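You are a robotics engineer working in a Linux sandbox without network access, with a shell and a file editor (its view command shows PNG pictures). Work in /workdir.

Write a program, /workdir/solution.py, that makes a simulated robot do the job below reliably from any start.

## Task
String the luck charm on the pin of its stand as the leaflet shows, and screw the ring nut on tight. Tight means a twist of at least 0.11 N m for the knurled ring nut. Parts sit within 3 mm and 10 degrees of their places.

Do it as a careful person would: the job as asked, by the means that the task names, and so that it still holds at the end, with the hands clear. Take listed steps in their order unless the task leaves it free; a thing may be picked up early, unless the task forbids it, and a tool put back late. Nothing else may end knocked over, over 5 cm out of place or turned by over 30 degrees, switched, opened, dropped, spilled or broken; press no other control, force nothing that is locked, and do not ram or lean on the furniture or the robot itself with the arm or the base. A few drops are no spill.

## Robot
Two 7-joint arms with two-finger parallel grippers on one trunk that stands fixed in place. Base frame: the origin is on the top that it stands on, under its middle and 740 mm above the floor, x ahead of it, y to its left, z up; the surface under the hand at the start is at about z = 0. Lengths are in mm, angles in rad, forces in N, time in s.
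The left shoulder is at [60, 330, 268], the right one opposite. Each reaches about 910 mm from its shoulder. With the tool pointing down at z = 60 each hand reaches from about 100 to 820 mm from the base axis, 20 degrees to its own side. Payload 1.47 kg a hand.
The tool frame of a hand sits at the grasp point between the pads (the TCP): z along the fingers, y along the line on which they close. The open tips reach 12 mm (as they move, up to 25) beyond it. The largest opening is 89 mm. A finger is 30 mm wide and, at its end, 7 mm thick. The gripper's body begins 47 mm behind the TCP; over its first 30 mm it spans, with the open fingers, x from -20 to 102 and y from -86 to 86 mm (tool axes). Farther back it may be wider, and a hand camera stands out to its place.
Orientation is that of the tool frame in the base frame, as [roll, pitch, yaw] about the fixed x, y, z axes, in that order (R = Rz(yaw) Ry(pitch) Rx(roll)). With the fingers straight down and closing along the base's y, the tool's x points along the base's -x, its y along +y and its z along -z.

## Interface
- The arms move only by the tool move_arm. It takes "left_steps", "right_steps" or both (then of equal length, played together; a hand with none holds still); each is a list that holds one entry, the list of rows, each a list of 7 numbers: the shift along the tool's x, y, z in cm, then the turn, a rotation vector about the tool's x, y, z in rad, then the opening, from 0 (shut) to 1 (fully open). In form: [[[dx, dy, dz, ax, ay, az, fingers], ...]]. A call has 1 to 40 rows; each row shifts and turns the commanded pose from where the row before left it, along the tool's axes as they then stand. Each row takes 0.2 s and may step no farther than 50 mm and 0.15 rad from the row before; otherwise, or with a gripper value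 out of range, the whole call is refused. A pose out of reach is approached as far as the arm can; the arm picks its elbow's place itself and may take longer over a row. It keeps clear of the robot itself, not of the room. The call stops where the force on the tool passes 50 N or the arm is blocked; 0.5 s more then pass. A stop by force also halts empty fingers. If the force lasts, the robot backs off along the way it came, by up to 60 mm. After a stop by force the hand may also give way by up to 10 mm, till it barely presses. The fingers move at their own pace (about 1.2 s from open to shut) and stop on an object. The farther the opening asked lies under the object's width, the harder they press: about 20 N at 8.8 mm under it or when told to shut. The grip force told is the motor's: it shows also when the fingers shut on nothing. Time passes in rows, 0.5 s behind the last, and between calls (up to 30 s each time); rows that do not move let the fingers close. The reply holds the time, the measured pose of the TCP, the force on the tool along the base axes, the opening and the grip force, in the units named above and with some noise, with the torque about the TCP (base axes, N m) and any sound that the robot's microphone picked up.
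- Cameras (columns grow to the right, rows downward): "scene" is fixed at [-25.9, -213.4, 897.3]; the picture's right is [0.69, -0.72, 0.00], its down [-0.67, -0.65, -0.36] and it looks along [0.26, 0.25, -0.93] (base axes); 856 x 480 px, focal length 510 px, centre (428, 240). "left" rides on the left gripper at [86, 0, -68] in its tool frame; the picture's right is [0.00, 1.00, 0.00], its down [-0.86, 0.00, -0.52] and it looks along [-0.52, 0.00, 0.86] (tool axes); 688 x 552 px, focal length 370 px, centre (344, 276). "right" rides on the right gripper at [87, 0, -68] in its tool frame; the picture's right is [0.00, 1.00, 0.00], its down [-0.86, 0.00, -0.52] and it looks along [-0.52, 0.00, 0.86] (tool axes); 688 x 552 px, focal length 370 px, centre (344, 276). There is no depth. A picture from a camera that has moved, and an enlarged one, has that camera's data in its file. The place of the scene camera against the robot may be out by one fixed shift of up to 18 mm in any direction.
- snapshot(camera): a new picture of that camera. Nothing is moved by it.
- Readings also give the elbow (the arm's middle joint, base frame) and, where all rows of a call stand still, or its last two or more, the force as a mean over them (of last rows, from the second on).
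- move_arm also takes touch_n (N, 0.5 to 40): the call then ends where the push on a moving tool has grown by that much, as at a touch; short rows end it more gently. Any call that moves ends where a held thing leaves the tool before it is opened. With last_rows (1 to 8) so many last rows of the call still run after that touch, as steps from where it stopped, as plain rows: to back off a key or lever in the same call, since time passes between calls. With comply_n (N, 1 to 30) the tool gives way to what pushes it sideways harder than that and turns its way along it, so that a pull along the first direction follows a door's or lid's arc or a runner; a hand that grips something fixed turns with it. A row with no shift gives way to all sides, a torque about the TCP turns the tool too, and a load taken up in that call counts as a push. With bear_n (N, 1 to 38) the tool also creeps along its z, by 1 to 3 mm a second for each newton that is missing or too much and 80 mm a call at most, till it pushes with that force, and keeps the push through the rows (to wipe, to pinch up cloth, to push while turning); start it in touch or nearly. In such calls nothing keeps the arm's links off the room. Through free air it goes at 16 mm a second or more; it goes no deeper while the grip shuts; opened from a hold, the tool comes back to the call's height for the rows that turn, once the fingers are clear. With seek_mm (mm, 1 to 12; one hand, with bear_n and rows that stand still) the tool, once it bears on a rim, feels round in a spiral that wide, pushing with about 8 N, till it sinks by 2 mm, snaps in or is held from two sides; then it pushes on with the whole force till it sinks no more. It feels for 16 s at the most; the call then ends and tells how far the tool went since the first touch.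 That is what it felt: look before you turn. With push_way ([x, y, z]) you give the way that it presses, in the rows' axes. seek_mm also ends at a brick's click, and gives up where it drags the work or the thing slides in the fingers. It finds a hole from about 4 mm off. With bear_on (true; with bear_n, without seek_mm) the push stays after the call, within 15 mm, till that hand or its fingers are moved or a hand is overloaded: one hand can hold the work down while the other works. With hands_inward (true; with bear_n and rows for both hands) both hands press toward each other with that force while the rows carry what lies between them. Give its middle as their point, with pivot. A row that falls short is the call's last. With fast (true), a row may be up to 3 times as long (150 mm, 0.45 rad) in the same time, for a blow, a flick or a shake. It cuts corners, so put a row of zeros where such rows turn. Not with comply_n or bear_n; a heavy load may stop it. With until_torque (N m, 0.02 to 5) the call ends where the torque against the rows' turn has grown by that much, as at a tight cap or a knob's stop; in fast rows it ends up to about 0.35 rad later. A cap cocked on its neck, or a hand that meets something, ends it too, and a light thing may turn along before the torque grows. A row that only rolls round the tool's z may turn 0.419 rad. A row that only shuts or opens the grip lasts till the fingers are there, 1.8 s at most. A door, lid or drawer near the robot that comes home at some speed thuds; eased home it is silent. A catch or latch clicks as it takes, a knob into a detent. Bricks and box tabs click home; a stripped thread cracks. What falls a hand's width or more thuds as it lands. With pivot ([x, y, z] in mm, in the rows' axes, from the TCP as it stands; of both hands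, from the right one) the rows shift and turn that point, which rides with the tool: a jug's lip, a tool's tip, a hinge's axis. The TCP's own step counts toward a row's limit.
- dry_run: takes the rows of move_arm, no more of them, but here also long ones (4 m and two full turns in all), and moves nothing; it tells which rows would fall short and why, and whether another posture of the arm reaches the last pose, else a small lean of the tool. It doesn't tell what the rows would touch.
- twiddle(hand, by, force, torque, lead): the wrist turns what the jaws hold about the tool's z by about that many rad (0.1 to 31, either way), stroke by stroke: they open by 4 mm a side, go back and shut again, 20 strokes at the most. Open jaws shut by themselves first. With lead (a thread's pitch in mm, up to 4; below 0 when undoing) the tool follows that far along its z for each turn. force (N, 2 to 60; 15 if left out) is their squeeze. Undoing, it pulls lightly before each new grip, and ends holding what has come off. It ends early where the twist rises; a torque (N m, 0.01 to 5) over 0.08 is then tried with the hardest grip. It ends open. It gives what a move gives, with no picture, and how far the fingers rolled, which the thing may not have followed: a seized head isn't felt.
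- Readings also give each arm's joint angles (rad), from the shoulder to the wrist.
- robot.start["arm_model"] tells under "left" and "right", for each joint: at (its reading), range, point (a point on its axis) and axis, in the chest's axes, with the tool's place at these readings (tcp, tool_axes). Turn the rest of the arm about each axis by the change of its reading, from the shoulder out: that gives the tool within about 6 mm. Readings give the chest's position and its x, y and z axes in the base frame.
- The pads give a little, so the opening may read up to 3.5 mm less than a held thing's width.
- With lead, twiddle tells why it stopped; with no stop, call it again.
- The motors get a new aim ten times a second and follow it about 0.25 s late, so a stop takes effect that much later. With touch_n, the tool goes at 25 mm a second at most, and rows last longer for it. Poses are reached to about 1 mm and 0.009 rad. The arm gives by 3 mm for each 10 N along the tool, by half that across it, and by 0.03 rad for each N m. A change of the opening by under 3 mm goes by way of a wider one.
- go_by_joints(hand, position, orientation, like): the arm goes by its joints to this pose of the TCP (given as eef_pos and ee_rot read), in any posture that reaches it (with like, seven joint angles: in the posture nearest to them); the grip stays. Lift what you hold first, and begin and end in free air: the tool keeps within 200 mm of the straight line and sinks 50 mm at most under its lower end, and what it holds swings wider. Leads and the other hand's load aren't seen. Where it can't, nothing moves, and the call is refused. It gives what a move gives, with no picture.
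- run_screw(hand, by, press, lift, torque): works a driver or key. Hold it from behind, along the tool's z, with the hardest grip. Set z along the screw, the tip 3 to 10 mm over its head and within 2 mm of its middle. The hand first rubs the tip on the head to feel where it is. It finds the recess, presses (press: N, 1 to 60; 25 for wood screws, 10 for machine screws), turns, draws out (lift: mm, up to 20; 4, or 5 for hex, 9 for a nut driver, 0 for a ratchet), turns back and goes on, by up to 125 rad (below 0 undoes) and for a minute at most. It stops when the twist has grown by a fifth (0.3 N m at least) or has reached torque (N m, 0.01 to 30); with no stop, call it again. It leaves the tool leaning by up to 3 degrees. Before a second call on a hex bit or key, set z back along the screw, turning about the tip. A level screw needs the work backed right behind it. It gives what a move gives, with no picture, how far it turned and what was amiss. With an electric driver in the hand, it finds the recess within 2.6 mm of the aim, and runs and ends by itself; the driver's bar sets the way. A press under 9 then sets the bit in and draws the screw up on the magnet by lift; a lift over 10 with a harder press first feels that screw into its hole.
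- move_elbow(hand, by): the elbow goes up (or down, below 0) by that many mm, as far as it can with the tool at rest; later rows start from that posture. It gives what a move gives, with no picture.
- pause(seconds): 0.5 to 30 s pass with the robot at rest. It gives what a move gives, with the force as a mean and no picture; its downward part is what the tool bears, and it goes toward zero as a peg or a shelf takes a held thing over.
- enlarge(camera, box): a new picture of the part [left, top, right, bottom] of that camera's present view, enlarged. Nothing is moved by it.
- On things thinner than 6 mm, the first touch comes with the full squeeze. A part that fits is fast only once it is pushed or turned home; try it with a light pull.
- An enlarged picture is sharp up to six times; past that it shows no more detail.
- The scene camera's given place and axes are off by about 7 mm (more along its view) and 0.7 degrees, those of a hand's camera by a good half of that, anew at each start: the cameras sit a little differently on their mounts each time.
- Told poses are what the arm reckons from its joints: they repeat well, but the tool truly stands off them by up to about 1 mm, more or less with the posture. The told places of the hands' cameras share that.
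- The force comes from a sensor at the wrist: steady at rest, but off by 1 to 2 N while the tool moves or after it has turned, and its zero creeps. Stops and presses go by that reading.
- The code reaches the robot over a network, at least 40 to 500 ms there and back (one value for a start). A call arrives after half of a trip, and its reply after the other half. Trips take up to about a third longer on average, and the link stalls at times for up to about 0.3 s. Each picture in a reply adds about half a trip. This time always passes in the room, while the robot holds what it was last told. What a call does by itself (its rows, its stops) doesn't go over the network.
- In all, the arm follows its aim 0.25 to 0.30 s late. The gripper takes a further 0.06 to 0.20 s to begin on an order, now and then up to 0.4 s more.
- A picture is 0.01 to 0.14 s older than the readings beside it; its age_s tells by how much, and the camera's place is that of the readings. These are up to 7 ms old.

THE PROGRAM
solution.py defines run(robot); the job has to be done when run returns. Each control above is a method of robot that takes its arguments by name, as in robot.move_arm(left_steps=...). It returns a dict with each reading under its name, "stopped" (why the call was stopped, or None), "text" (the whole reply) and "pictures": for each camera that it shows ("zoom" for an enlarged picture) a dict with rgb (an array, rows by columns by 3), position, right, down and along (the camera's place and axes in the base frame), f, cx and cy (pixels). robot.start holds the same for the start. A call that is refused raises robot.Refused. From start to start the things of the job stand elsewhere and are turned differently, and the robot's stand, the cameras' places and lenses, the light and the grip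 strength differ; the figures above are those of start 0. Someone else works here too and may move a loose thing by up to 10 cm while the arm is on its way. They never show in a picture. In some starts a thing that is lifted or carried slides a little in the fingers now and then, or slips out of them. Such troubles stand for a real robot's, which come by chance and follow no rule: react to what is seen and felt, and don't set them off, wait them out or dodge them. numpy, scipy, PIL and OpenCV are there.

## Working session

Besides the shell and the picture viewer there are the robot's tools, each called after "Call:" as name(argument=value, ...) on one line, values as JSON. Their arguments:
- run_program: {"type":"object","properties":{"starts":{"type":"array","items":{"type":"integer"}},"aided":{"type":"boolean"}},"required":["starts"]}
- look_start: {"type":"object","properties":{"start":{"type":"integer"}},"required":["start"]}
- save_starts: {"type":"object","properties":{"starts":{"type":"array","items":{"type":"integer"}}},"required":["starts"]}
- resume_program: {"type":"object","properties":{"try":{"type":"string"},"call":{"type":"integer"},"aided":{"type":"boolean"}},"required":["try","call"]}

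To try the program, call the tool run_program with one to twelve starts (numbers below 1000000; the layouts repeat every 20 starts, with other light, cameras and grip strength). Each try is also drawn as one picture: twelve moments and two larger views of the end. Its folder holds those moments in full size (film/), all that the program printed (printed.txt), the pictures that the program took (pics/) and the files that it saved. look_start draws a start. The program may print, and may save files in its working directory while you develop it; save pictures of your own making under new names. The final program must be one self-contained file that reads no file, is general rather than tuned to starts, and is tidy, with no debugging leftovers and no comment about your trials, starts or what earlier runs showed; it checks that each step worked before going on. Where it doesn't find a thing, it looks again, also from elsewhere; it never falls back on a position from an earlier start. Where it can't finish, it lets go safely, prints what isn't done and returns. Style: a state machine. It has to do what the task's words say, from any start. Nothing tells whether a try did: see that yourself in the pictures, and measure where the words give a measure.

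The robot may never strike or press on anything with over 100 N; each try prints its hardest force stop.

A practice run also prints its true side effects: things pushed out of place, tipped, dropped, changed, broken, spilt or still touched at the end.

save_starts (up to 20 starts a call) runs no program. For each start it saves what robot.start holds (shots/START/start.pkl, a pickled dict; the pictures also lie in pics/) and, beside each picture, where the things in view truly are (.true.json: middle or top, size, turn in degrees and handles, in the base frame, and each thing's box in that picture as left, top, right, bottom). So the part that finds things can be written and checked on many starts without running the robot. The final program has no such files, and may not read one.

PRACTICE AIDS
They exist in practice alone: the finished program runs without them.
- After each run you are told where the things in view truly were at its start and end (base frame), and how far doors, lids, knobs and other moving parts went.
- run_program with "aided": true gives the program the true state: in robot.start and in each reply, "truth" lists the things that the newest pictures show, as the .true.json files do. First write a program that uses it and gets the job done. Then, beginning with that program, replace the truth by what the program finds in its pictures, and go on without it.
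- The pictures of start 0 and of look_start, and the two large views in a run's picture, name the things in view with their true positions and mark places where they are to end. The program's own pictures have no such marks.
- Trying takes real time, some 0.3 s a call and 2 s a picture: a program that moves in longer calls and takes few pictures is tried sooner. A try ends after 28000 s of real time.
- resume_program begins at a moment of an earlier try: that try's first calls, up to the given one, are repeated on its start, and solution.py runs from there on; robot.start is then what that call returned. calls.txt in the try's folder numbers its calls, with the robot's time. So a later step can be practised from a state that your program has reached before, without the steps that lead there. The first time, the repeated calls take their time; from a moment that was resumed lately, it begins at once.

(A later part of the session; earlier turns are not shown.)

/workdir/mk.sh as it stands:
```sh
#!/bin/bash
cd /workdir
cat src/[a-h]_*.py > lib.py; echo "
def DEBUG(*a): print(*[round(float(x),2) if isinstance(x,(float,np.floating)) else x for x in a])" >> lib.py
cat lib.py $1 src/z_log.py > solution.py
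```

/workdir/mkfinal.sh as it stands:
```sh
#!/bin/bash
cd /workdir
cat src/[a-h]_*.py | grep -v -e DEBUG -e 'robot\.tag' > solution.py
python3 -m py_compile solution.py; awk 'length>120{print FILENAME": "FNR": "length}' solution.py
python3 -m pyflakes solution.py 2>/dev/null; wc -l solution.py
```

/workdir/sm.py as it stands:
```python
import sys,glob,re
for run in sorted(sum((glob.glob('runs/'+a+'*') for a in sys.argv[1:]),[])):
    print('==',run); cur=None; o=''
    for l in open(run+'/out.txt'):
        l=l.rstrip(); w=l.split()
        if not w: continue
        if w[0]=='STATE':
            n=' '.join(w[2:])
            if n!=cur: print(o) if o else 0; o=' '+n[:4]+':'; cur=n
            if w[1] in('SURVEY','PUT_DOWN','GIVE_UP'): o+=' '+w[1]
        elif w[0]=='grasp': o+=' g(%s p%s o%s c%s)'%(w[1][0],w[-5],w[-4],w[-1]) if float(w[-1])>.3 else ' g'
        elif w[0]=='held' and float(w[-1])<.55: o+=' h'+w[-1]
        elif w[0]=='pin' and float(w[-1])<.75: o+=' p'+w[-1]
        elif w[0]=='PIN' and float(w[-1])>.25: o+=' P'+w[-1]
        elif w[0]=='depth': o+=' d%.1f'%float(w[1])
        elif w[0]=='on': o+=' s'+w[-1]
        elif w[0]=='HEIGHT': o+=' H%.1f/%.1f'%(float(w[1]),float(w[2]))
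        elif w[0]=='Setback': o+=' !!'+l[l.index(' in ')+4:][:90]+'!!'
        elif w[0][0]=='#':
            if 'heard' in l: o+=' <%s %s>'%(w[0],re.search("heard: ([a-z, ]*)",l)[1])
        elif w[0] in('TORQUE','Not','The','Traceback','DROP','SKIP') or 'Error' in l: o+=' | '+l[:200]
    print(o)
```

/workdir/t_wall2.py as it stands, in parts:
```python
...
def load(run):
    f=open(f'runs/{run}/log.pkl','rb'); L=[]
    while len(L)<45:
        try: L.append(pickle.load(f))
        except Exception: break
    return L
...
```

```bash
cd /workdir && cat > src/x_replay.py <<'E'


# dev: replay a logged run up to a call, then go on with the real robot
class _Replay:
    def __init__(s, real, path, upto):
        import pickle
        s.real, s.Refused, s.log = real, real.Refused, []
        with open(path, 'rb') as f:
            for _ in range(upto + 1): s.log.append(pickle.load(f))
        s.start = s._dec(s.log.pop(0)[2])
    def _dec(s, r):
        r = dict(r); r['pictures'] = {k: dict(p, rgb=cv2.imdecode(p['rgb'], 1)) for k, p in r['pictures'].items()}
        return r
    def __getattr__(s, name):
        def call(**k):
            if not s.log: return getattr(s.real, name)(**k)
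            if name == 'dry_run':
                def end(k): return np.sum(next(iter(k.values()))[0], 0)[:3]
                if s.log[0][0] != 'dry_run' or np.abs(end(k) - end(s.log[0][1])).max() > 1.0:
                    return dict(text='every row is in reach (assumed)', stopped=None)
            if s.log[0][0] != name: raise RuntimeError('replay diverged: %s vs %s, %d left' % (name, s.log[0][0], len(s.log)))
            return s._dec(s.log.pop(0)[2])
        return call
_plain = run
def run(robot):
    robot._r = _Replay(robot._r, REPLAY, UPTO); robot.start = robot._r.start
    _plain(robot)
REPLAY, UPTO = '/workdir/runs/025_start130/log.pkl', 309
E
./mk.sh src/x_replay.py; mkdir -p /tmp/rp && cd /tmp/rp && cp /workdir/solution.py . && timeout 550 python3 - <<'E'
import solution
class R:
    class Refused(Exception): pass
    start={'pictures':{}}
    def __getattr__(s,n): raise SystemExit('reached real '+n)
solution.run(R())
E
tail -5 out.txt | cut -c1-200
```

```text
  File "/tmp/rp/solution.py", line 1666, in call
    if s.log[0][0] != name: raise RuntimeError('replay diverged: %s vs %s, %d left' % (name, s.log[0][0], len(s.log)))
                            ^^^^^^^^^^^^^^^^^^^^^^^^^^^^^^^^^^^^^^^^^^^^^^^^^^^^^^^^^^^^^^^^^^^^^^^^^^^^^^^^^^^^^^^^^^
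RuntimeError: replay diverged: move_arm vs dry_run, 250 left
Traceback (most recent call last):
  File "<stdin>", line 6, in <module>
  File "/tmp/rp/solution.py", line 1712, in run
    try: _run(_Proxy(robot))
         ~~~~^^^^^^^^^^^^^^^
  File "/tmp/rp/solution.py", line 1672, in run
    _plain(robot)
    ~~~~~~^^^^^^^
  File "/tmp/rp/solution.py", line 1643, in run
    Job(robot).run()
    ~~~~~~~~~~~~~~^^
  File "/tmp/rp/solution.py", line 1226, in run
    state = getattr(self, state.name.lower())()
  File "/tmp/rp/solution.py", line 1452, in put_down
    tool = next((tool for tool in self.plan_rests() if self.skim_to(tool) or arm.get_over(tool)), None)
  File "/tmp/rp/solution.py", line 1452, in <genexpr>
    tool = next((tool for tool in self.plan_rests() if self.skim_to(tool) or arm.get_over(tool)), None)
                                                       ~~~~~~~~~~~~^^^^^^
  File "/tmp/rp/solution.py", line 1512, in skim_to
    arm.move(last, step=8.0, touch_n=7.0)
    ~~~~~~~~^^^^^^^^^^^^^^^^^^^^^^^^^^^^^
  File "/tmp/rp/solution.py", line 923, in move
    self.note_arrival(goal, self.play(self.rows(goal, step) + self.still(), **options))
                            ~~~~~~~~~^^^^^^^^^^^^^^^^^^^^^^^^^^^^^^^^^^^^^^^^^^^^^^^^^
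  File "/tmp/rp/solution.py", line 916, in play
    stopped = self.read(self.robot.move_arm(**steps, **options))
                        ~~~~~~~~~~~~~~~~~~~^^^^^^^^^^^^^^^^^^^^
  File "/tmp/rp/solution.py", line 1697, in call
    try: r = getattr(s._r, name)(**k)
             ~~~~~~~~~~~~~~~~~~~^^^^^
  File "/tmp/rp/solution.py", line 1666, in call
    if s.log[0][0] != name: raise RuntimeError('replay diverged: %s vs %s, %d left' % (name, s.log[0][0], len(s.log)))
                            ^^^^^^^^^^^^^^^^^^^^^^^^^^^^^^^^^^^^^^^^^^^^^^^^^^^^^^^^^^^^^^^^^^^^^^^^^^^^^^^^^^^^^^^^^^
RuntimeError: replay diverged: move_arm vs dry_run, 250 left
```

```bash
cd /workdir && sed -i "s|            if s.log\[0\]\[0\] != name: raise|            while name != 'dry_run' and s.log[0][0] == 'dry_run': s.log.pop(0)\n            if s.log[0][0] != name: raise|" src/x_replay.py && ./mk.sh src/x_replay.py; cd /tmp/rp && cp /workdir/solution.py . && timeout 550 python3 - <<'E' 2>&1 | tail -3
import solution
class R:
    class Refused(Exception): pass
    start={'pictures':{}}
    def __getattr__(s,n): raise SystemExit('reached real '+n)
solution.run(R())
E
tail -8 out.txt | cut -c1-200
```

```text
reached real move_arm
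   #316 enlarge {'camera': 'right'} 
   #317 471s move_arm r 1  [353.2, -291.9, 31.0] F [-0.1, 0.0, 0.1] T 0.0 w 25.2 21.1 [-0.2  0.2  0.   2.5  0.4  1.   0.3] 
expected [ 4.38  0.66 18.85] [ 0.76 -0.   -0.65]
   #318 474s move_arm r 8  [353.3, -291.9, 55.7] F [0.0, 0.0, -0.1] T 0.0 w 25.2 20.6 [-0.2  0.1  0.   2.5  0.4  1.1  0.4] 
   #319 enlarge {'camera': 'right'} 
held [ 6.33 -0.23 17.16] [ 0.75  0.05 -0.66] 0.36
STATE FIND_PIN lacquer bead
STATE PUT_DOWN lacquer bead
```

Call:
resume_program(try="025_start130", call=309)

```text
start 130: the program ran to its end; ended at 1036 s after 274 calls; force stops 0; side effects: none; picture: runs/027_start130/film.png
truly, at the start (base frame, mm): stringing stand middle [152.0, -15.0, 106.0], turned 18.0 degrees; rosewood bead middle [166.0, 300.0, 9.0], turned 19.0 degrees; large brass coin middle [185.0, -150.0, 19.0], turned -90.0 degrees; jade disc middle [255.0, -150.0, 23.0], turned -90.0 degrees; lacquer bead middle [207.0, 386.0, 13.0], turned 40.0 degrees; jade disc middle [255.0, -225.0, 23.0], turned -90.0 degrees; large brass coin middle [185.0, -225.0, 19.0], turned -90.0 degrees; porcelain bead middle [305.0, 319.0, 9.0], turned 79.0 degrees; knurled ring nut middle [139.0, -203.0, 19.0], turned 102.0 degrees; luck charm leaflet middle [415.0, -10.0, 133.0], turned -91.0 degrees; amber bead middle [255.0, 120.0, 18.0], turned -90.0 degrees; bead board middle [220.0, 185.0, 4.0], turned -90.0 degrees; onyx bead middle [185.0, 250.0, 17.0], turned -90.0 degrees; coin board middle [220.0, -215.0, 11.0], turned -90.0 degrees
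truly, at the end (base frame, mm): stringing stand middle [152.0, -15.0, 106.0], turned 18.0 degrees; jade disc middle [152.0, -15.0, 143.0], turned -159.0 degrees; jade disc middle [152.0, -15.0, 178.0], turned -117.0 degrees; large brass coin middle [152.0, -15.0, 184.0], turned -65.0 degrees; porcelain bead middle [151.0, -15.0, 193.0], turned 16.0 degrees; knurled ring nut middle [152.0, -15.0, 221.0], turned 68.0 degrees; red t-shirt middle [99.0, 757.0, 43.0], its own corners (two of the hem, then the upper outer ends) [[18.0, 769.0, 7.0], [107.0, 784.0, 6.0], [118.0, 657.0, 6.0], [45.0, 833.0, 7.0]], the middle of its top edge [187.0, 697.0, 7.0], 16% lying open; onyx bead middle [185.0, 250.0, 17.0], turned -90.0 degrees; coin board middle [220.0, -215.0, 11.0], turned -90.0 degrees
```

```bash
cd /workdir && python3 sm.py 027 | cut -c1-300; awk '/#319 /,/#350 /' runs/027_start130/out.txt | cut -c1-210; tail -3 runs/027_start130/out.txt | cut -c1-200
```

```text
== runs/027_start130
 rose: SURVEY g(G p-0.5 o-4 c5.13) h0.22 !!PICK: it is not to be seen between the fingers!! PUT_DOWN g h0.5 d7.2 s0.57 H0.4/0.2
 bras: g d7.4 s0.79 H0.7/0.1
 jade: g d7.1 s0.79 H0.8/0.1
 lacq: g(G p-0.3 o0 c0.69) <#234 thud> !!FIND_PIN: the left arm was stopped (left hand): the held thing left the tool; the commande!! SURVEY g(G p0.0 o-7 c0.39) g(G p0.0 o-7 c6.19) PUT_DOWN g(G p-0.6 o4 c2.75) h0.36 PUT_DOWN g d7.0 s0.43 H-0.2/0.0
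 jade: g P0.27 d7.0 s0.71 H0.0/0.3
 bras: g(G p-0.2 o-4 c0.65) d7.2 s0.85 H0.6/0.1
 porc: g d6.8 s0.53 H-1.8/0.4
 ring: g(G p0.5 o-10 c2.24) g(G p-0.6 o10 c8.8) g(G p0.4 o-10 c1.84) d6.0 s0.78 H4.2/0.1 s0.81 H-0.4/0.2 | The luck charm is strung, and the ring nut is tight.
   #319 enlarge {'camera': 'right'} 
held [ 6.33 -0.23 17.16] [ 0.75  0.05 -0.66] 0.36
STATE FIND_PIN lacquer bead
STATE PUT_DOWN lacquer bead
   #320 505s move_arm r 2  [353.5, -291.9, 55.4] F [0.1, 0.1, -0.2] T 0.01 w 25.2 20.7 [-0.2  0.1  0.   2.5  0.4  1.1  0.4] 
   #321 dry_run  right hand would fall short: row 9 (row 9: the arm would meet the robot's body; short by 12.0 mm and 0.0 rad; another posture of the arm reaches the last pose)
   #322 dry_run  every row is in reach
   #323 dry_run  every row is in reach
   #324 508s move_arm r 11  [353.9, -292.8, 304.9] F [0.0, 0.1, -0.4] T 0.01 w 25.2 20.2 [-0.2 -0.2 -0.   2.1  0.3  1.8  0.6] 
   #325 511s go_by_joints r 0  [339.1, -302.2, 305.4] F [1.2, 0.4, -0.8] T 0.14 w 25.2 20.6 [-0.5 -1.1  0.   2.8  0.9  1.3 -1.5] 
   #326 dry_run  every row is in reach
   #327 524s move_arm r 12 {'touch_n': 7.0} [338.4, -303.1, 52.8] F [0.2, -0.1, 0.0] T 0.03 w 25.2 20.7 [ 0.6 -1.3 -2.1  3.  -1.6  0.5 -0.7] 
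   #328 528s move_arm r 28 {'touch_n': 4.0} [339.3, -302.5, 28.0] F [0.1, -0.1, 0.5] T -0.01 w 25.2 20.4 [ 0.7 -1.4 -2.3  3.  -1.8  0.5 -0.6] ["stopped in row 19 (right hand): the force on the tool changed by a
   #329 529s move_arm r 12 {'touch_n': 4.0} [339.3, -302.5, 28.0] F [0.0, -0.2, 0.6] T -0.01 w 25.2 20.2 [ 0.7 -1.4 -2.3  3.  -1.8  0.5 -0.6] ["stopped in row 3 (right hand): the force on the tool changed by as
   #330 530s move_arm r 1  [339.3, -302.5, 27.9] F [-0.2, -0.1, 0.1] T -0.01 w 37.2 0.0 [ 0.7 -1.4 -2.3  3.  -1.8  0.5 -0.6] 
STATE APPROACH lacquer bead
   #331 dry_run  every row is in reach
   #332 534s move_arm r 13  [338.4, -302.2, 305.2] F [-0.2, 0.1, 0.1] T -0.03 w 37.2 0.1 [ 0.7 -1.7 -0.8  2.9 -0.6  1.1 -0.4] 
   #333 dry_run  every row is in reach
   #334 537s go_by_joints r 0  [336.1, -344.9, 305.3] F [0.1, 0.1, 0.3] T -0.01 w 37.2 0.1 [-0.5 -1.1  0.   2.8  0.6  1.2 -1.6] 
   #335 538s go_by_joints r 0  [333.8, -352.7, 304.7] F [0.5, 0.2, 0.1] T -0.02 w 37.2 0.1 [-0.3 -1.  -0.   2.7  0.3  1.2 -1.6] 
   #336 539s go_by_joints r 0  [339.2, -331.1, 304.9] F [0.7, 0.3, -0.3] T -0.04 w 37.2 0.0 [-0.  -0.9 -0.   2.6  0.   1.2 -1.6] 
   #337 540s go_by_joints r 0  [351.1, -289.9, 305.5] F [0.6, 0.7, -0.9] T -0.04 w 37.2 0.1 [ 0.1 -0.6 -0.   2.4 -0.   1.4 -1.8] 
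   #338 dry_run  every row is in reach
grasp Gright [ 350.8  -289.92   13.1 ] -1.18 0.0 0 0.0 9.0 0.03
   #339 542s move_arm r 4  [350.4, -289.9, 246.9] F [0.6, 0.8, -0.8] T -0.04 w 37.2 0.0 [ 0.1 -0.6 -0.   2.5 -0.   1.2 -1.8] 
   #340 545s move_arm r 4 {'touch_n': 7.0} [351.1, -290.2, 188.5] F [0.0, -0.3, 0.1] T -0.01 w 37.2 0.1 [ 0.2 -0.6 -0.   2.7 -0.   1.  -1.8] 
   #341 enlarge {'camera': 'right'} 
seen [ 349.33 -288.54   12.79] [ 0. -0.  1.] 0.55 3.73
seen [ 349.9  -289.82   11.54] [-0.27  0.27  0.92] 0.5 3.37
seen [ 349.69 -287.44   10.8 ] [-0.1   0.99  0.1 ] 0.33 2.35
seen [ 349.33 -288.54   12.79] [ 0. -0.  1.] 0.55 3.73
seen [ 349.33 -288.54   12.79] [ 0. -0.  1.] 0.55 3.73
   #342 551s move_arm r 6 {'touch_n': 7.0} [348.6, -288.7, 79.2] F [0.2, 0.5, -0.2] T 0.0 w 37.2 0.1 [ 0.2 -0.3 -0.   2.9 -0.   0.6 -1.8] 
   #343 enlarge {'camera': 'right'} 
seen [ 349.51 -288.58   13.13] [ 0. -0.  1.] 0.61 4.16
seen [ 349.4  -288.48   13.25] [ 0.01 -0.    1.  ] 0.57 3.93
seen [ 350.08 -290.01   12.08] [-0.4   0.85  0.34] 0.41 2.86
seen [ 349.48 -288.6    13.15] [ 0. -0.  1.] 0.61 4.2
seen [ 349.48 -288.53   13.21] [ 0. -0.  1.] 0.6 4.13
   #344 dry_run  every row is in reach
STATE PICK lacquer bead
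   #345 552s move_arm r 2  [350.7, -288.7, 73.4] F [0.1, 0.3, -0.2] T 0.01 w 37.2 0.1 [ 0.2 -0.3 -0.   2.9 -0.   0.6 -1.8] 
   #346 555s move_arm r 3 {'touch_n': 7.0} [349.6, -289.0, 36.4] F [-0.2, -0.1, -0.2] T -0.01 w 37.2 0.0 [ 0.2 -0.2 -0.   2.9 -0.   0.4 -1.8] 
   #347 557s move_arm r 8 {'touch_n': 4.0} [349.7, -287.8, 28.8] F [-0.2, 0.2, 0.1] T 0.01 w 37.2 0.2 [ 0.2 -0.1 -0.   2.9 -0.   0.4 -1.8] 
   #348 enlarge {'camera': 'right'} 
   #349 559s move_arm r 1  [349.5, -287.9, 28.7] F [-0.2, 0.2, 0.3] T 0.0 w 25.5 19.5 [ 0.2 -0.1 -0.   2.9 -0.   0.4 -1.8] 
expected [-0.68 -0.26 15.6 ] [ 0.  0. -1.]
   #350 561s move_arm r 8  [349.8, -287.7, 54.3] F [0.0, 0.1, 0.1] T 0.0 w 25.5 19.1 [ 0.2 -0.2 -0.   2.9 -0.   0.5 -1.8] 
   #593 1036s go_by_joints r 0  [299.9, -520.1, 305.1] F [0.8, 0.8, -1.9] T 0.0 w 32.8 0.0 [-0.6 -0.6 -0.   2.4 -0.   1.4 -2.4] 
The luck charm is strung, and the ring nut is tight.
real time 1375 cpu 133
```

View /workdir/runs/027_start130/film.png

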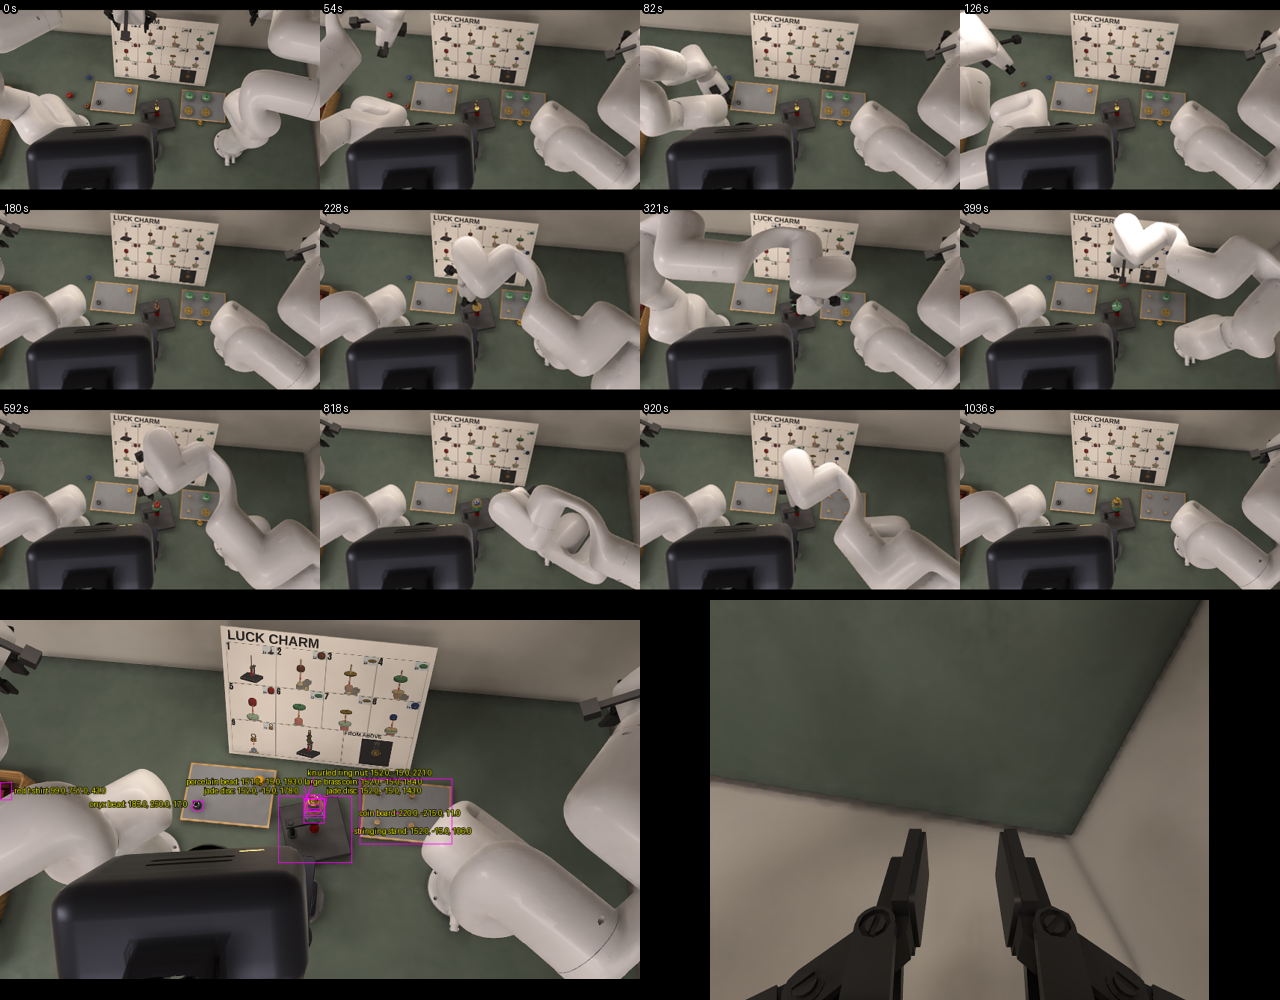

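```bash
cd /workdir && ./mkfinal.sh && cp solution.py /tmp/final_v2.py && sed -n 108,492p solution.py
```

```text
1627 solution.py

# ---------------------------------------------------------------------------------------- cameras

TABLE_TINT = np.array([0.87, 1.0, 0.92])    # the green mat, where white paper is neutral

# Hue (degrees: from, to) and least saturation of each material.
PAINTS = {
    "rosewood": (13.0, 33.0, 0.30),
    "lacquer": (-15.0, 13.0, 0.40),
    "porcelain": (200.0, 245.0, 0.25),
    "jade": (115.0, 165.0, 0.25),
    "brass": (34.0, 68.0, 0.35),
}
GREYS = {"slate": 1.15, "onyx": 0.8}        # the lightest that each gets, as a multiple of the mat


class Camera:
    """What is learnt about a hand camera: its colour cast and the error of its told mount."""

    def __init__(self):
        self.calibrated = False
        self.balance = np.ones(3)
        self.error = Pose(np.zeros(3), np.eye(3))
        self.offset = np.zeros(3)       # between its told places and those of the tool

    def calibrate(self, views):
        if not self.calibrated:
            self.learn_colours(views)
            self.learn_mount(views)
            self.calibrated = True

    def learn_colours(self, views):
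        """The mat fills most of a survey picture and is its greenest large area."""
        pixels = np.concatenate([view.rgb[:300:4, ::4].reshape(-1, 3) for view in views]) + 1.0
        green = pixels[:, 1] / np.sqrt(pixels[:, 0] * pixels[:, 2])
        low, high = np.percentile(green, [10, 80])
        mat = pixels[abs(green - high) < 0.5 * (high - low)]
        self.balance = TABLE_TINT / np.median(mat / mat[:, 1:2], axis=0)

    def learn_mount(self, views):
        """Finds the mount for which the rays of matching picture features meet."""
        matcher = cv2.BFMatcher()
        pairs = []
        for a, b in combinations(views, 2):
            if min(len(a.features[0]), len(b.features[0])) < 8:
                continue
            if np.linalg.norm(a.told.place - b.told.place) < 15.0:
                continue
            good = [(best.queryIdx, best.trainIdx)
                    for best, second in matcher.knnMatch(a.features[1], b.features[1], 2)
                    if best.distance < 0.7 * second.distance]
            if good:
                in_a, in_b = np.transpose(good)
                pairs.append((a, b, a.features[0][in_a], b.features[0][in_b]))
        if not pairs:
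            raise Trouble("the pictures of a hand camera have nothing in common")

        def misses(x):
            error, found = Pose(x[:3], turn(x[3:])), []
            for a, b, rays_a, rays_b in pairs:
                pose_a, pose_b = a.told @ error, b.told @ error
                rays_b = rays_b @ pose_b.axes.T
                plane_a = np.cross(pose_b.place - pose_a.place, rays_a @ pose_a.axes.T)
                plane_b = np.cross(pose_b.place - pose_a.place, rays_b)
                found.append(a.f * (plane_a * rays_b).sum(1) / np.sqrt((plane_a ** 2 + plane_b ** 2).sum(1)))
            return np.concatenate(found)

        x = np.zeros(6)
        for pixels in (4.0, 1.0, 0.4):
            x = least_squares(misses, x, loss="cauchy", f_scale=pixels, x_scale=[1.0] * 3 + [0.003] * 3).x
        if np.sum(abs(misses(x)) < 0.5) < 80 or np.linalg.norm(x[:3]) > 30.0:
            raise Trouble("a hand camera could not be calibrated")
        self.error = Pose(x[:3], turn(x[3:]))
        self.offset = np.linalg.lstsq(np.vstack([np.hstack([view.tool.axes, np.eye(3)]) for view in views]),
                                      np.concatenate([view.tool.place - view.told.place for view in views]),
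                                      rcond=None)[0][3:]


class View:
    """One picture of a hand camera, with the pose of the tool when it was taken."""

    def __init__(self, picture, camera, tool, opening):
        self.rgb = np.asarray(picture["rgb"], np.uint8)
        self.camera = camera
        axes = np.column_stack([picture["right"], picture["down"], picture["along"]])
        self.told = Pose(np.array(picture["position"], float), turn(turn_vector(axes)))
        self.tool = tool
        self.opening = opening
        self.f = float(picture["f"])
        self.centre = np.array([picture["cx"], picture["cy"]], float) - 0.5

    @property
    def pose(self):
        return self.told.shifted(self.camera.offset) @ self.camera.error

    def project(self, points):
        local = self.pose.inverse().apply(points)
        return self.centre + self.f * local[..., :2] / np.maximum(local[..., 2:], 1.0)

    def local_rays(self, pixels):
        flat = (np.asarray(pixels, float) - self.centre) / self.f
        return unit(np.concatenate([flat, np.ones(flat.shape[:-1] + (1,))], -1))

    def on_plane(self, pixels, point, normal=UP):
        pose = self.pose
        rays = self.local_rays(pixels) @ pose.axes.T
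        return pose.place + rays * np.asarray((point - pose.place) @ normal / (rays @ normal))[..., None]

    def scale(self, point):
        """Pixels to the mm at that point."""
        return self.f / max(self.pose.inverse().apply(point)[2], 1.0)

    def sample(self, image, points, outside=0.0):
        """The values of an image of this view at points in the room."""
        return sample(image, self.project(points), outside)

    def cover(self, solids):
        """A mask of the pixels that the convex solids (each a cloud of points) take up."""
        mask = np.zeros(self.rgb.shape[:2], np.uint8)
        for solid in solids:
            corners = np.clip(self.project(solid), -8000, 8000).round().astype(np.int32)
            cv2.fillConvexPoly(mask, cv2.convexHull(corners), 1)
        return mask

    @cached_property
    def fingers(self):
        """A generous mask of the hand's own fingers."""
        inner = self.opening / 2 - 3.0
        solids = [self.tool.apply(list(product((-17, 17), side * np.array([inner, inner + thick]), (-50, end))))
                  for side in (-1, 1) for thick, end in ((17, 27), (40, -18))]
        return self.cover(solids)

    @cached_property
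    def features(self):
        grey = cv2.cvtColor(self.rgb, cv2.COLOR_RGB2GRAY)
        sift = cv2.SIFT_create(nfeatures=1500, contrastThreshold=0.005, edgeThreshold=20, sigma=1.3)
        spots, looks = sift.detectAndCompute(grey, 1 - self.fingers)
        pixels = np.reshape([spot.pt for spot in spots], (-1, 2)) - 0.25     # SIFT's own offset
        return self.local_rays(pixels), unit(np.sqrt(looks)) if spots else None

    @property
    @lru_cache(maxsize=2)
    def colour(self):
        return cv2.GaussianBlur((self.rgb * self.camera.balance).astype(np.float32), (0, 0), 0.8)

    @property
    @lru_cache(maxsize=2)
    def hsv(self):
        hsv = cv2.cvtColor(self.colour, cv2.COLOR_RGB2HSV)
        hsv[..., 0] = (hsv[..., 0] + 60.0) % 360.0 - 60.0
        return hsv

    @property
    @lru_cache(maxsize=2)
    def tone(self):
        return np.sqrt(self.colour)

    @property
    @lru_cache(maxsize=2)
    def darkness(self):
        return -np.log(self.colour.mean(2) + 5.0)

    @cached_property
    def mat_value(self):
        """How light the mat is, which tells the exposure."""
        mat = self.likeness("mat") > 0.5
        return np.median(self.hsv[..., 2][mat] if mat.any() else self.hsv[..., 2])

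    @lru_cache(maxsize=3)
    def likeness(self, paint):
        """For each pixel, from 0 to 1: how much it looks like that material."""
        hue, saturation, value = np.moveaxis(self.hsv, -1, 0)
        if paint in PAINTS:
            first, last, least = PAINTS[paint]
            return (ramp(hue, first - 3, first + 3) * ramp(hue, last + 3, last - 3)
                    * ramp(saturation, least - 0.07, least + 0.07) * ramp(saturation * value, 4.0, 9.0))
        if paint in GREYS:
            return ((1 - self.likeness("mat")) * ramp(saturation, 0.3, 0.2)
                    * ramp(value / self.mat_value / GREYS[paint], 1.1, 0.9))
        red, green, blue = np.moveaxis(cv2.blur(self.colour, (3, 3)) + 1.0, -1, 0)
        return ramp(green / np.sqrt(red * blue), 1.04, 1.08) * ramp(saturation, 0.28, 0.22)


def sample(image, pixels, outside=0.0):
    """Interpolated values of an image at an array of (column, row)."""
    grid = np.asarray(pixels, np.float32)
    grid = grid.reshape(-1, grid.shape[-2] if grid.ndim > 1 else 1, 2)
    values = cv2.remap(image, grid, None, cv2.INTER_LINEAR, borderMode=cv2.BORDER_CONSTANT,
                       borderValue=(outside,) * 3)
    return values.reshape(np.shape(pixels)[:-1] + image.shape[2:])


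# ----------------------------------------------------------------------------------- parts, shapes

def circle(radius, z=0.0, count=48):
    angles = np.linspace(0.0, 2 * np.pi, count, endpoint=False)
    return np.column_stack([radius * np.cos(angles), radius * np.sin(angles), np.full(count, z)])


def lathe(*profile):
    """A convex turned solid about z, as a cloud of points; the profile holds (radius, z)."""
    return np.concatenate([circle(radius, z) for radius, z in profile])


def hoop(radius, wire, z):
    """An upright ring, as short convex pieces."""
    section = circle(wire, count=10) + [radius, 0.0, 0.0]
    cuts = [section @ turn([0.0, angle, 0.0]).T + z * UP for angle in np.linspace(0.0, 2 * np.pi, 13)]
    return [np.concatenate(ends) for ends in zip(cuts, cuts[1:])]


@dataclass(eq=False)
class Shape:
    """A kind of thing, with its hole along z and its origin where the fingers take it."""
    name: str
    paint: str
    width: float
    foot: float                 # from the origin down to the lower face
    top: float                  # from the origin up to the highest point
    solids: list
    bore: tuple = None          # radius and z of the hole's dark rim
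    tilts: tuple = (0.0, 0.4, np.pi / 2)    # from upright, at which it may come to rest
    vividness: float = 1.0      # how well its colour alone tells its outline

    def outline(self, pose, view, spacing=1.0):
        """Points of the shape that lie on its outline in the view, and the outward picture normals."""
        solids = [pose.apply(solid) for solid in self.solids]
        step = spacing * view.scale(pose.place)
        points, normals = [], []
        for solid in solids:
            pixels = view.project(solid)
            order = cv2.convexHull(pixels.astype(np.float32), returnPoints=False)[:, 0]
            sides = np.roll(pixels[order], -1, 0) - pixels[order]
            lengths = np.linalg.norm(sides, axis=1)
            ends = np.concatenate([[0.0], np.cumsum(lengths)])
            at = np.arange(step / 2, ends[-1], step)
            i = np.searchsorted(ends, at) - 1
            share = ((at - ends[i]) / lengths[i])[:, None]
            points.append((1 - share) * solid[order[i]] + share * solid[np.roll(order, -1)[i]])
            normals.append(sides[i, ::-1] * [1, -1] / lengths[i, None])
        points, normals = np.concatenate(points), np.concatenate(normals)
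        if len(solids) > 1:
            outside = sample(view.cover(solids), view.project(points) + 2.0 * normals, 1) == 0
            if outside.any():
                return points[outside], normals[outside]
        return points, normals

    def bore_rim(self, pose, view):
        """The same for the rim of the hole, if an end of it faces the camera."""
        facing = unit(view.pose.place - pose.place) @ pose.axis
        if self.bore is None or abs(facing) < 0.5:
            return None
        points = pose.apply(circle(self.bore[0], np.sign(facing) * self.bore[1], 24))
        pixels = view.project(points)
        normals = unit((np.roll(pixels, -1, 0) - np.roll(pixels, 1, 0))[:, ::-1] * [1, -1])
        return points, normals * np.sign(((pixels - pixels.mean(0)) * normals).sum(1))[:, None]


def bead(name, paint, width, height, end_width):
    """A bead whose side is half an ellipse."""
    angles = np.linspace(-np.pi / 2, np.pi / 2, 15)
    side = zip((end_width + (width - end_width) * np.cos(angles)) / 2, height * np.sin(angles) / 2)
    return Shape(name, paint, width, height / 2, height / 2, [lathe(*side)], bore=(2.55, height / 2 - 0.5))


ROSEWOOD = bead("rosewood bead", "rosewood", 24.0, 18.0, 15.0)
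LACQUER = bead("lacquer bead", "lacquer", 25.8, 26.2, 14.5)
PORCELAIN = bead("porcelain bead", "porcelain", 22.0, 16.9, 14.1)
JADE = Shape("jade disc", "jade", 38.5, 4.5, 4.5, [lathe((19.0, -3.35), (19.0, 3.35))], tilts=(0.0, 0.4, 0.8),
             vividness=3.3)
COIN = Shape("brass coin", "brass", 36.0, 1.1, 1.1, [lathe((17.88, -1.0), (17.88, 1.0))], tilts=(0.0, 0.4, 0.8))
NUT = Shape("ring nut", "brass", 22.0, 8.0, 29.0,
            [lathe((9.8, -8.0), (10.8, -7.0), (10.8, 3.7), (10.4, 4.7), (9.6, 5.1)),
             lathe((8.7, 5.0), (6.9, 8.2), (2.9, 10.3)), *hoop(9.0, 1.63, 18.1)], tilts=(0.0, 0.4, np.pi / 2, 1.94))
AMBER = bead("amber bead", "brass", 24.0, 20.0, 14.0)
ONYX = bead("onyx bead", "onyx", 22.0, 17.0, 13.3)
PIN_TIP = Shape("pin", "brass", 4.0, 9.0, 0.0, [lathe((1.0, 0.0), (2.02, -1.1), (2.02, -9.0))])

DISCS = (COIN, JADE)
LEAFLET_ORDER = (ROSEWOOD, COIN, JADE, LACQUER, JADE, COIN, PORCELAIN, NUT)


# ------------------------------------------------------------------- fitting a shape to pictures

def find_edges(view, inside, points, normals, reach):
    """Seeks a sharp edge across an expected outline, preferring that of the area which the image `inside` marks.

    Returns for each point the normal of the plane through the camera and that edge, and whether an
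    edge was found within `reach` mm.
    """
    scale = view.scale(points.mean(0))
    band = max(2, round(0.6 * scale))
    span = max(2, round(reach * scale))
    offsets = np.arange(-span - band, span + band + 1)
    pixels, tangents = view.project(points), normals[:, ::-1] * [1, -1]
    grid = pixels[:, None] + offsets[:, None] * normals[:, None]
    tones = np.mean([sample(view.tone, grid + along * tangents[:, None], np.nan) for along in (-2, 0, 2)], axis=0)
    sharpness = np.nan_to_num(np.linalg.norm(np.gradient(tones, axis=1), axis=2))
    total = np.cumsum(sample(inside, grid), axis=1)
    contrast = (2 * total[:, band:-band] - total[:, :-2 * band] - total[:, 2 * band:]) / band
    merit = np.sqrt(sharpness[:, band:-band]) * (1.0 + contrast) * (1.0 - 0.4 * (offsets[band:-band] / span) ** 2)
    rows, best = np.arange(len(points)), np.argmax(merit, axis=1)
    near = best[:, None] + band + np.arange(-2, 3)
    weight = sharpness[rows[:, None], near] ** 2 + 1e-9
    pixels = pixels + normals * ((weight * offsets[near]).sum(1) / weight.sum(1))[:, None]
    planes = unit(np.cross(view.local_rays(pixels), view.local_rays(pixels + tangents)))
    return planes @ view.pose.axes.T, sharpness[rows, best + band] > 2.5 * np.median(sharpness, axis=1) + 0.02


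def fit(shape, guess, view, leeway, frame=np.eye(3)):
    """The pose near the guess at which the shape's outline lies on the edges in the view.

    `leeway` tells how far off the guess may be: three shifts and three turns along the axes of
    `frame`.  Returns the pose and the share of the outline that has been found.
    """
    pose, share = guess, 0.0
    painted = shape.vividness * view.likeness(shape.paint)
    prior = np.kron(np.eye(2), frame.T) / np.array(leeway)[:, None]
    for reach in np.minimum([2.0, 1.4, 0.9, 0.6, 0.4], shape.width / 10):
        rows, misses, found = [], [], []
        for inside, mark in ((painted, shape.outline(pose, view, min(0.8, shape.width / 12))),
                             (view.darkness, shape.bore_rim(pose, view))):
            if mark is not None:
                planes, seen = find_edges(view, inside, *mark, reach)
                rows.append(np.hstack([planes, np.cross(mark[0] - pose.place, planes)]))
                misses.append(((view.pose.place - mark[0]) * planes).sum(1))
                found.append(seen)
        rows, misses, found = np.concatenate(rows), np.concatenate(misses), np.concatenate(found)
        off = np.concatenate([pose.place - guess.place, turn_vector(pose.axes @ guess.axes.T)])
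        change = np.zeros(6)
        for tolerance in reach * np.array([1.0, 0.5, 0.3, 0.25, 0.25]):
            weight = found / np.hypot(1.0, (misses - rows @ change) / tolerance) / 0.35
            change = np.linalg.lstsq(np.vstack([rows * weight[:, None], prior]),
                                     np.concatenate([misses * weight, -prior @ off]), rcond=None)[0]
        pose = Pose(pose.place + change[:3], turn(change[3:]) @ pose.axes)
        share = np.mean(found & (abs(misses - rows @ change) < 0.2))
    return pose, share


@dataclass
class Match:
    """A pose at which a shape has been found in a picture."""
    pose: Pose
    sure: float     # from 0 to 1
    length: int     # of its outline

    def weight(self):
        """How much of the picture it explains."""
        return self.sure * np.sqrt(self.length)


def search(shape, guess, view, radius):
    """Slides the shape across the view to where its outline has its colour inside and another outside.
    The match is as sure as that contrast is high."""
    scale, step = view.scale(guess.place), min(0.7, shape.width / 13)
    points, normals = shape.outline(guess, view, shape.width / 14)
    steps = np.arange(-radius, radius + 0.1, step) * scale
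    shifts = np.stack(np.meshgrid(steps, steps), -1).reshape(-1, 1, 2)
    inner, outer = (view.project(points) + shifts + side * 1.1 * step * scale * normals for side in (-1, 1))
    jump = np.linalg.norm(sample(view.tone, inner) - sample(view.tone, outer, np.nan), axis=2)
    like = view.likeness(shape.paint)
    contrast = np.nan_to_num(sample(like, inner) * (jump + 1.0 - sample(like, outer)) / (jump + 1.5)).mean(1)
    best = np.argmax(contrast)
    place = view.on_plane(view.project(guess.place) + shifts[best, 0], guess.place, view.pose.axis)
    return Match(Pose(place, guess.axes), contrast[best], len(points))


def resting_attitudes(shape, tilt):
    """Orientations in which the shape may rest with its hole that far from upright."""
    spins = np.linspace(0.0, np.pi, 6 if shape is NUT else 1, endpoint=False)
    headings = np.linspace(0.0, 2 * np.pi, 1 + round(15 * np.sin(tilt)), endpoint=False)
    return [turn(heading * UP) @ turn([0.0, tilt, 0.0]) @ turn(spin * UP) for heading, spin in product(headings, spins)]


def best_fit(shape, guesses, view, radius, leeway, frame=np.eye(3), nudges=()):
    """Seeks the shape about each of the guesses, and fits the likeliest, also after each of the nudges."""
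    found = sorted((search(shape, guess, view, radius) for guess in guesses), key=Match.weight, reverse=True)
    matches = []
    for start in [match.pose for match in found[:3]] + [found[0].pose @ nudge for nudge in nudges]:
        pose, share = fit(shape, start, view, leeway, frame)
        there = search(shape, pose, view, 0.0)
        matches.append(Match(pose, np.sqrt(share * there.sure), there.length))
    return max(matches, key=Match.weight)
```

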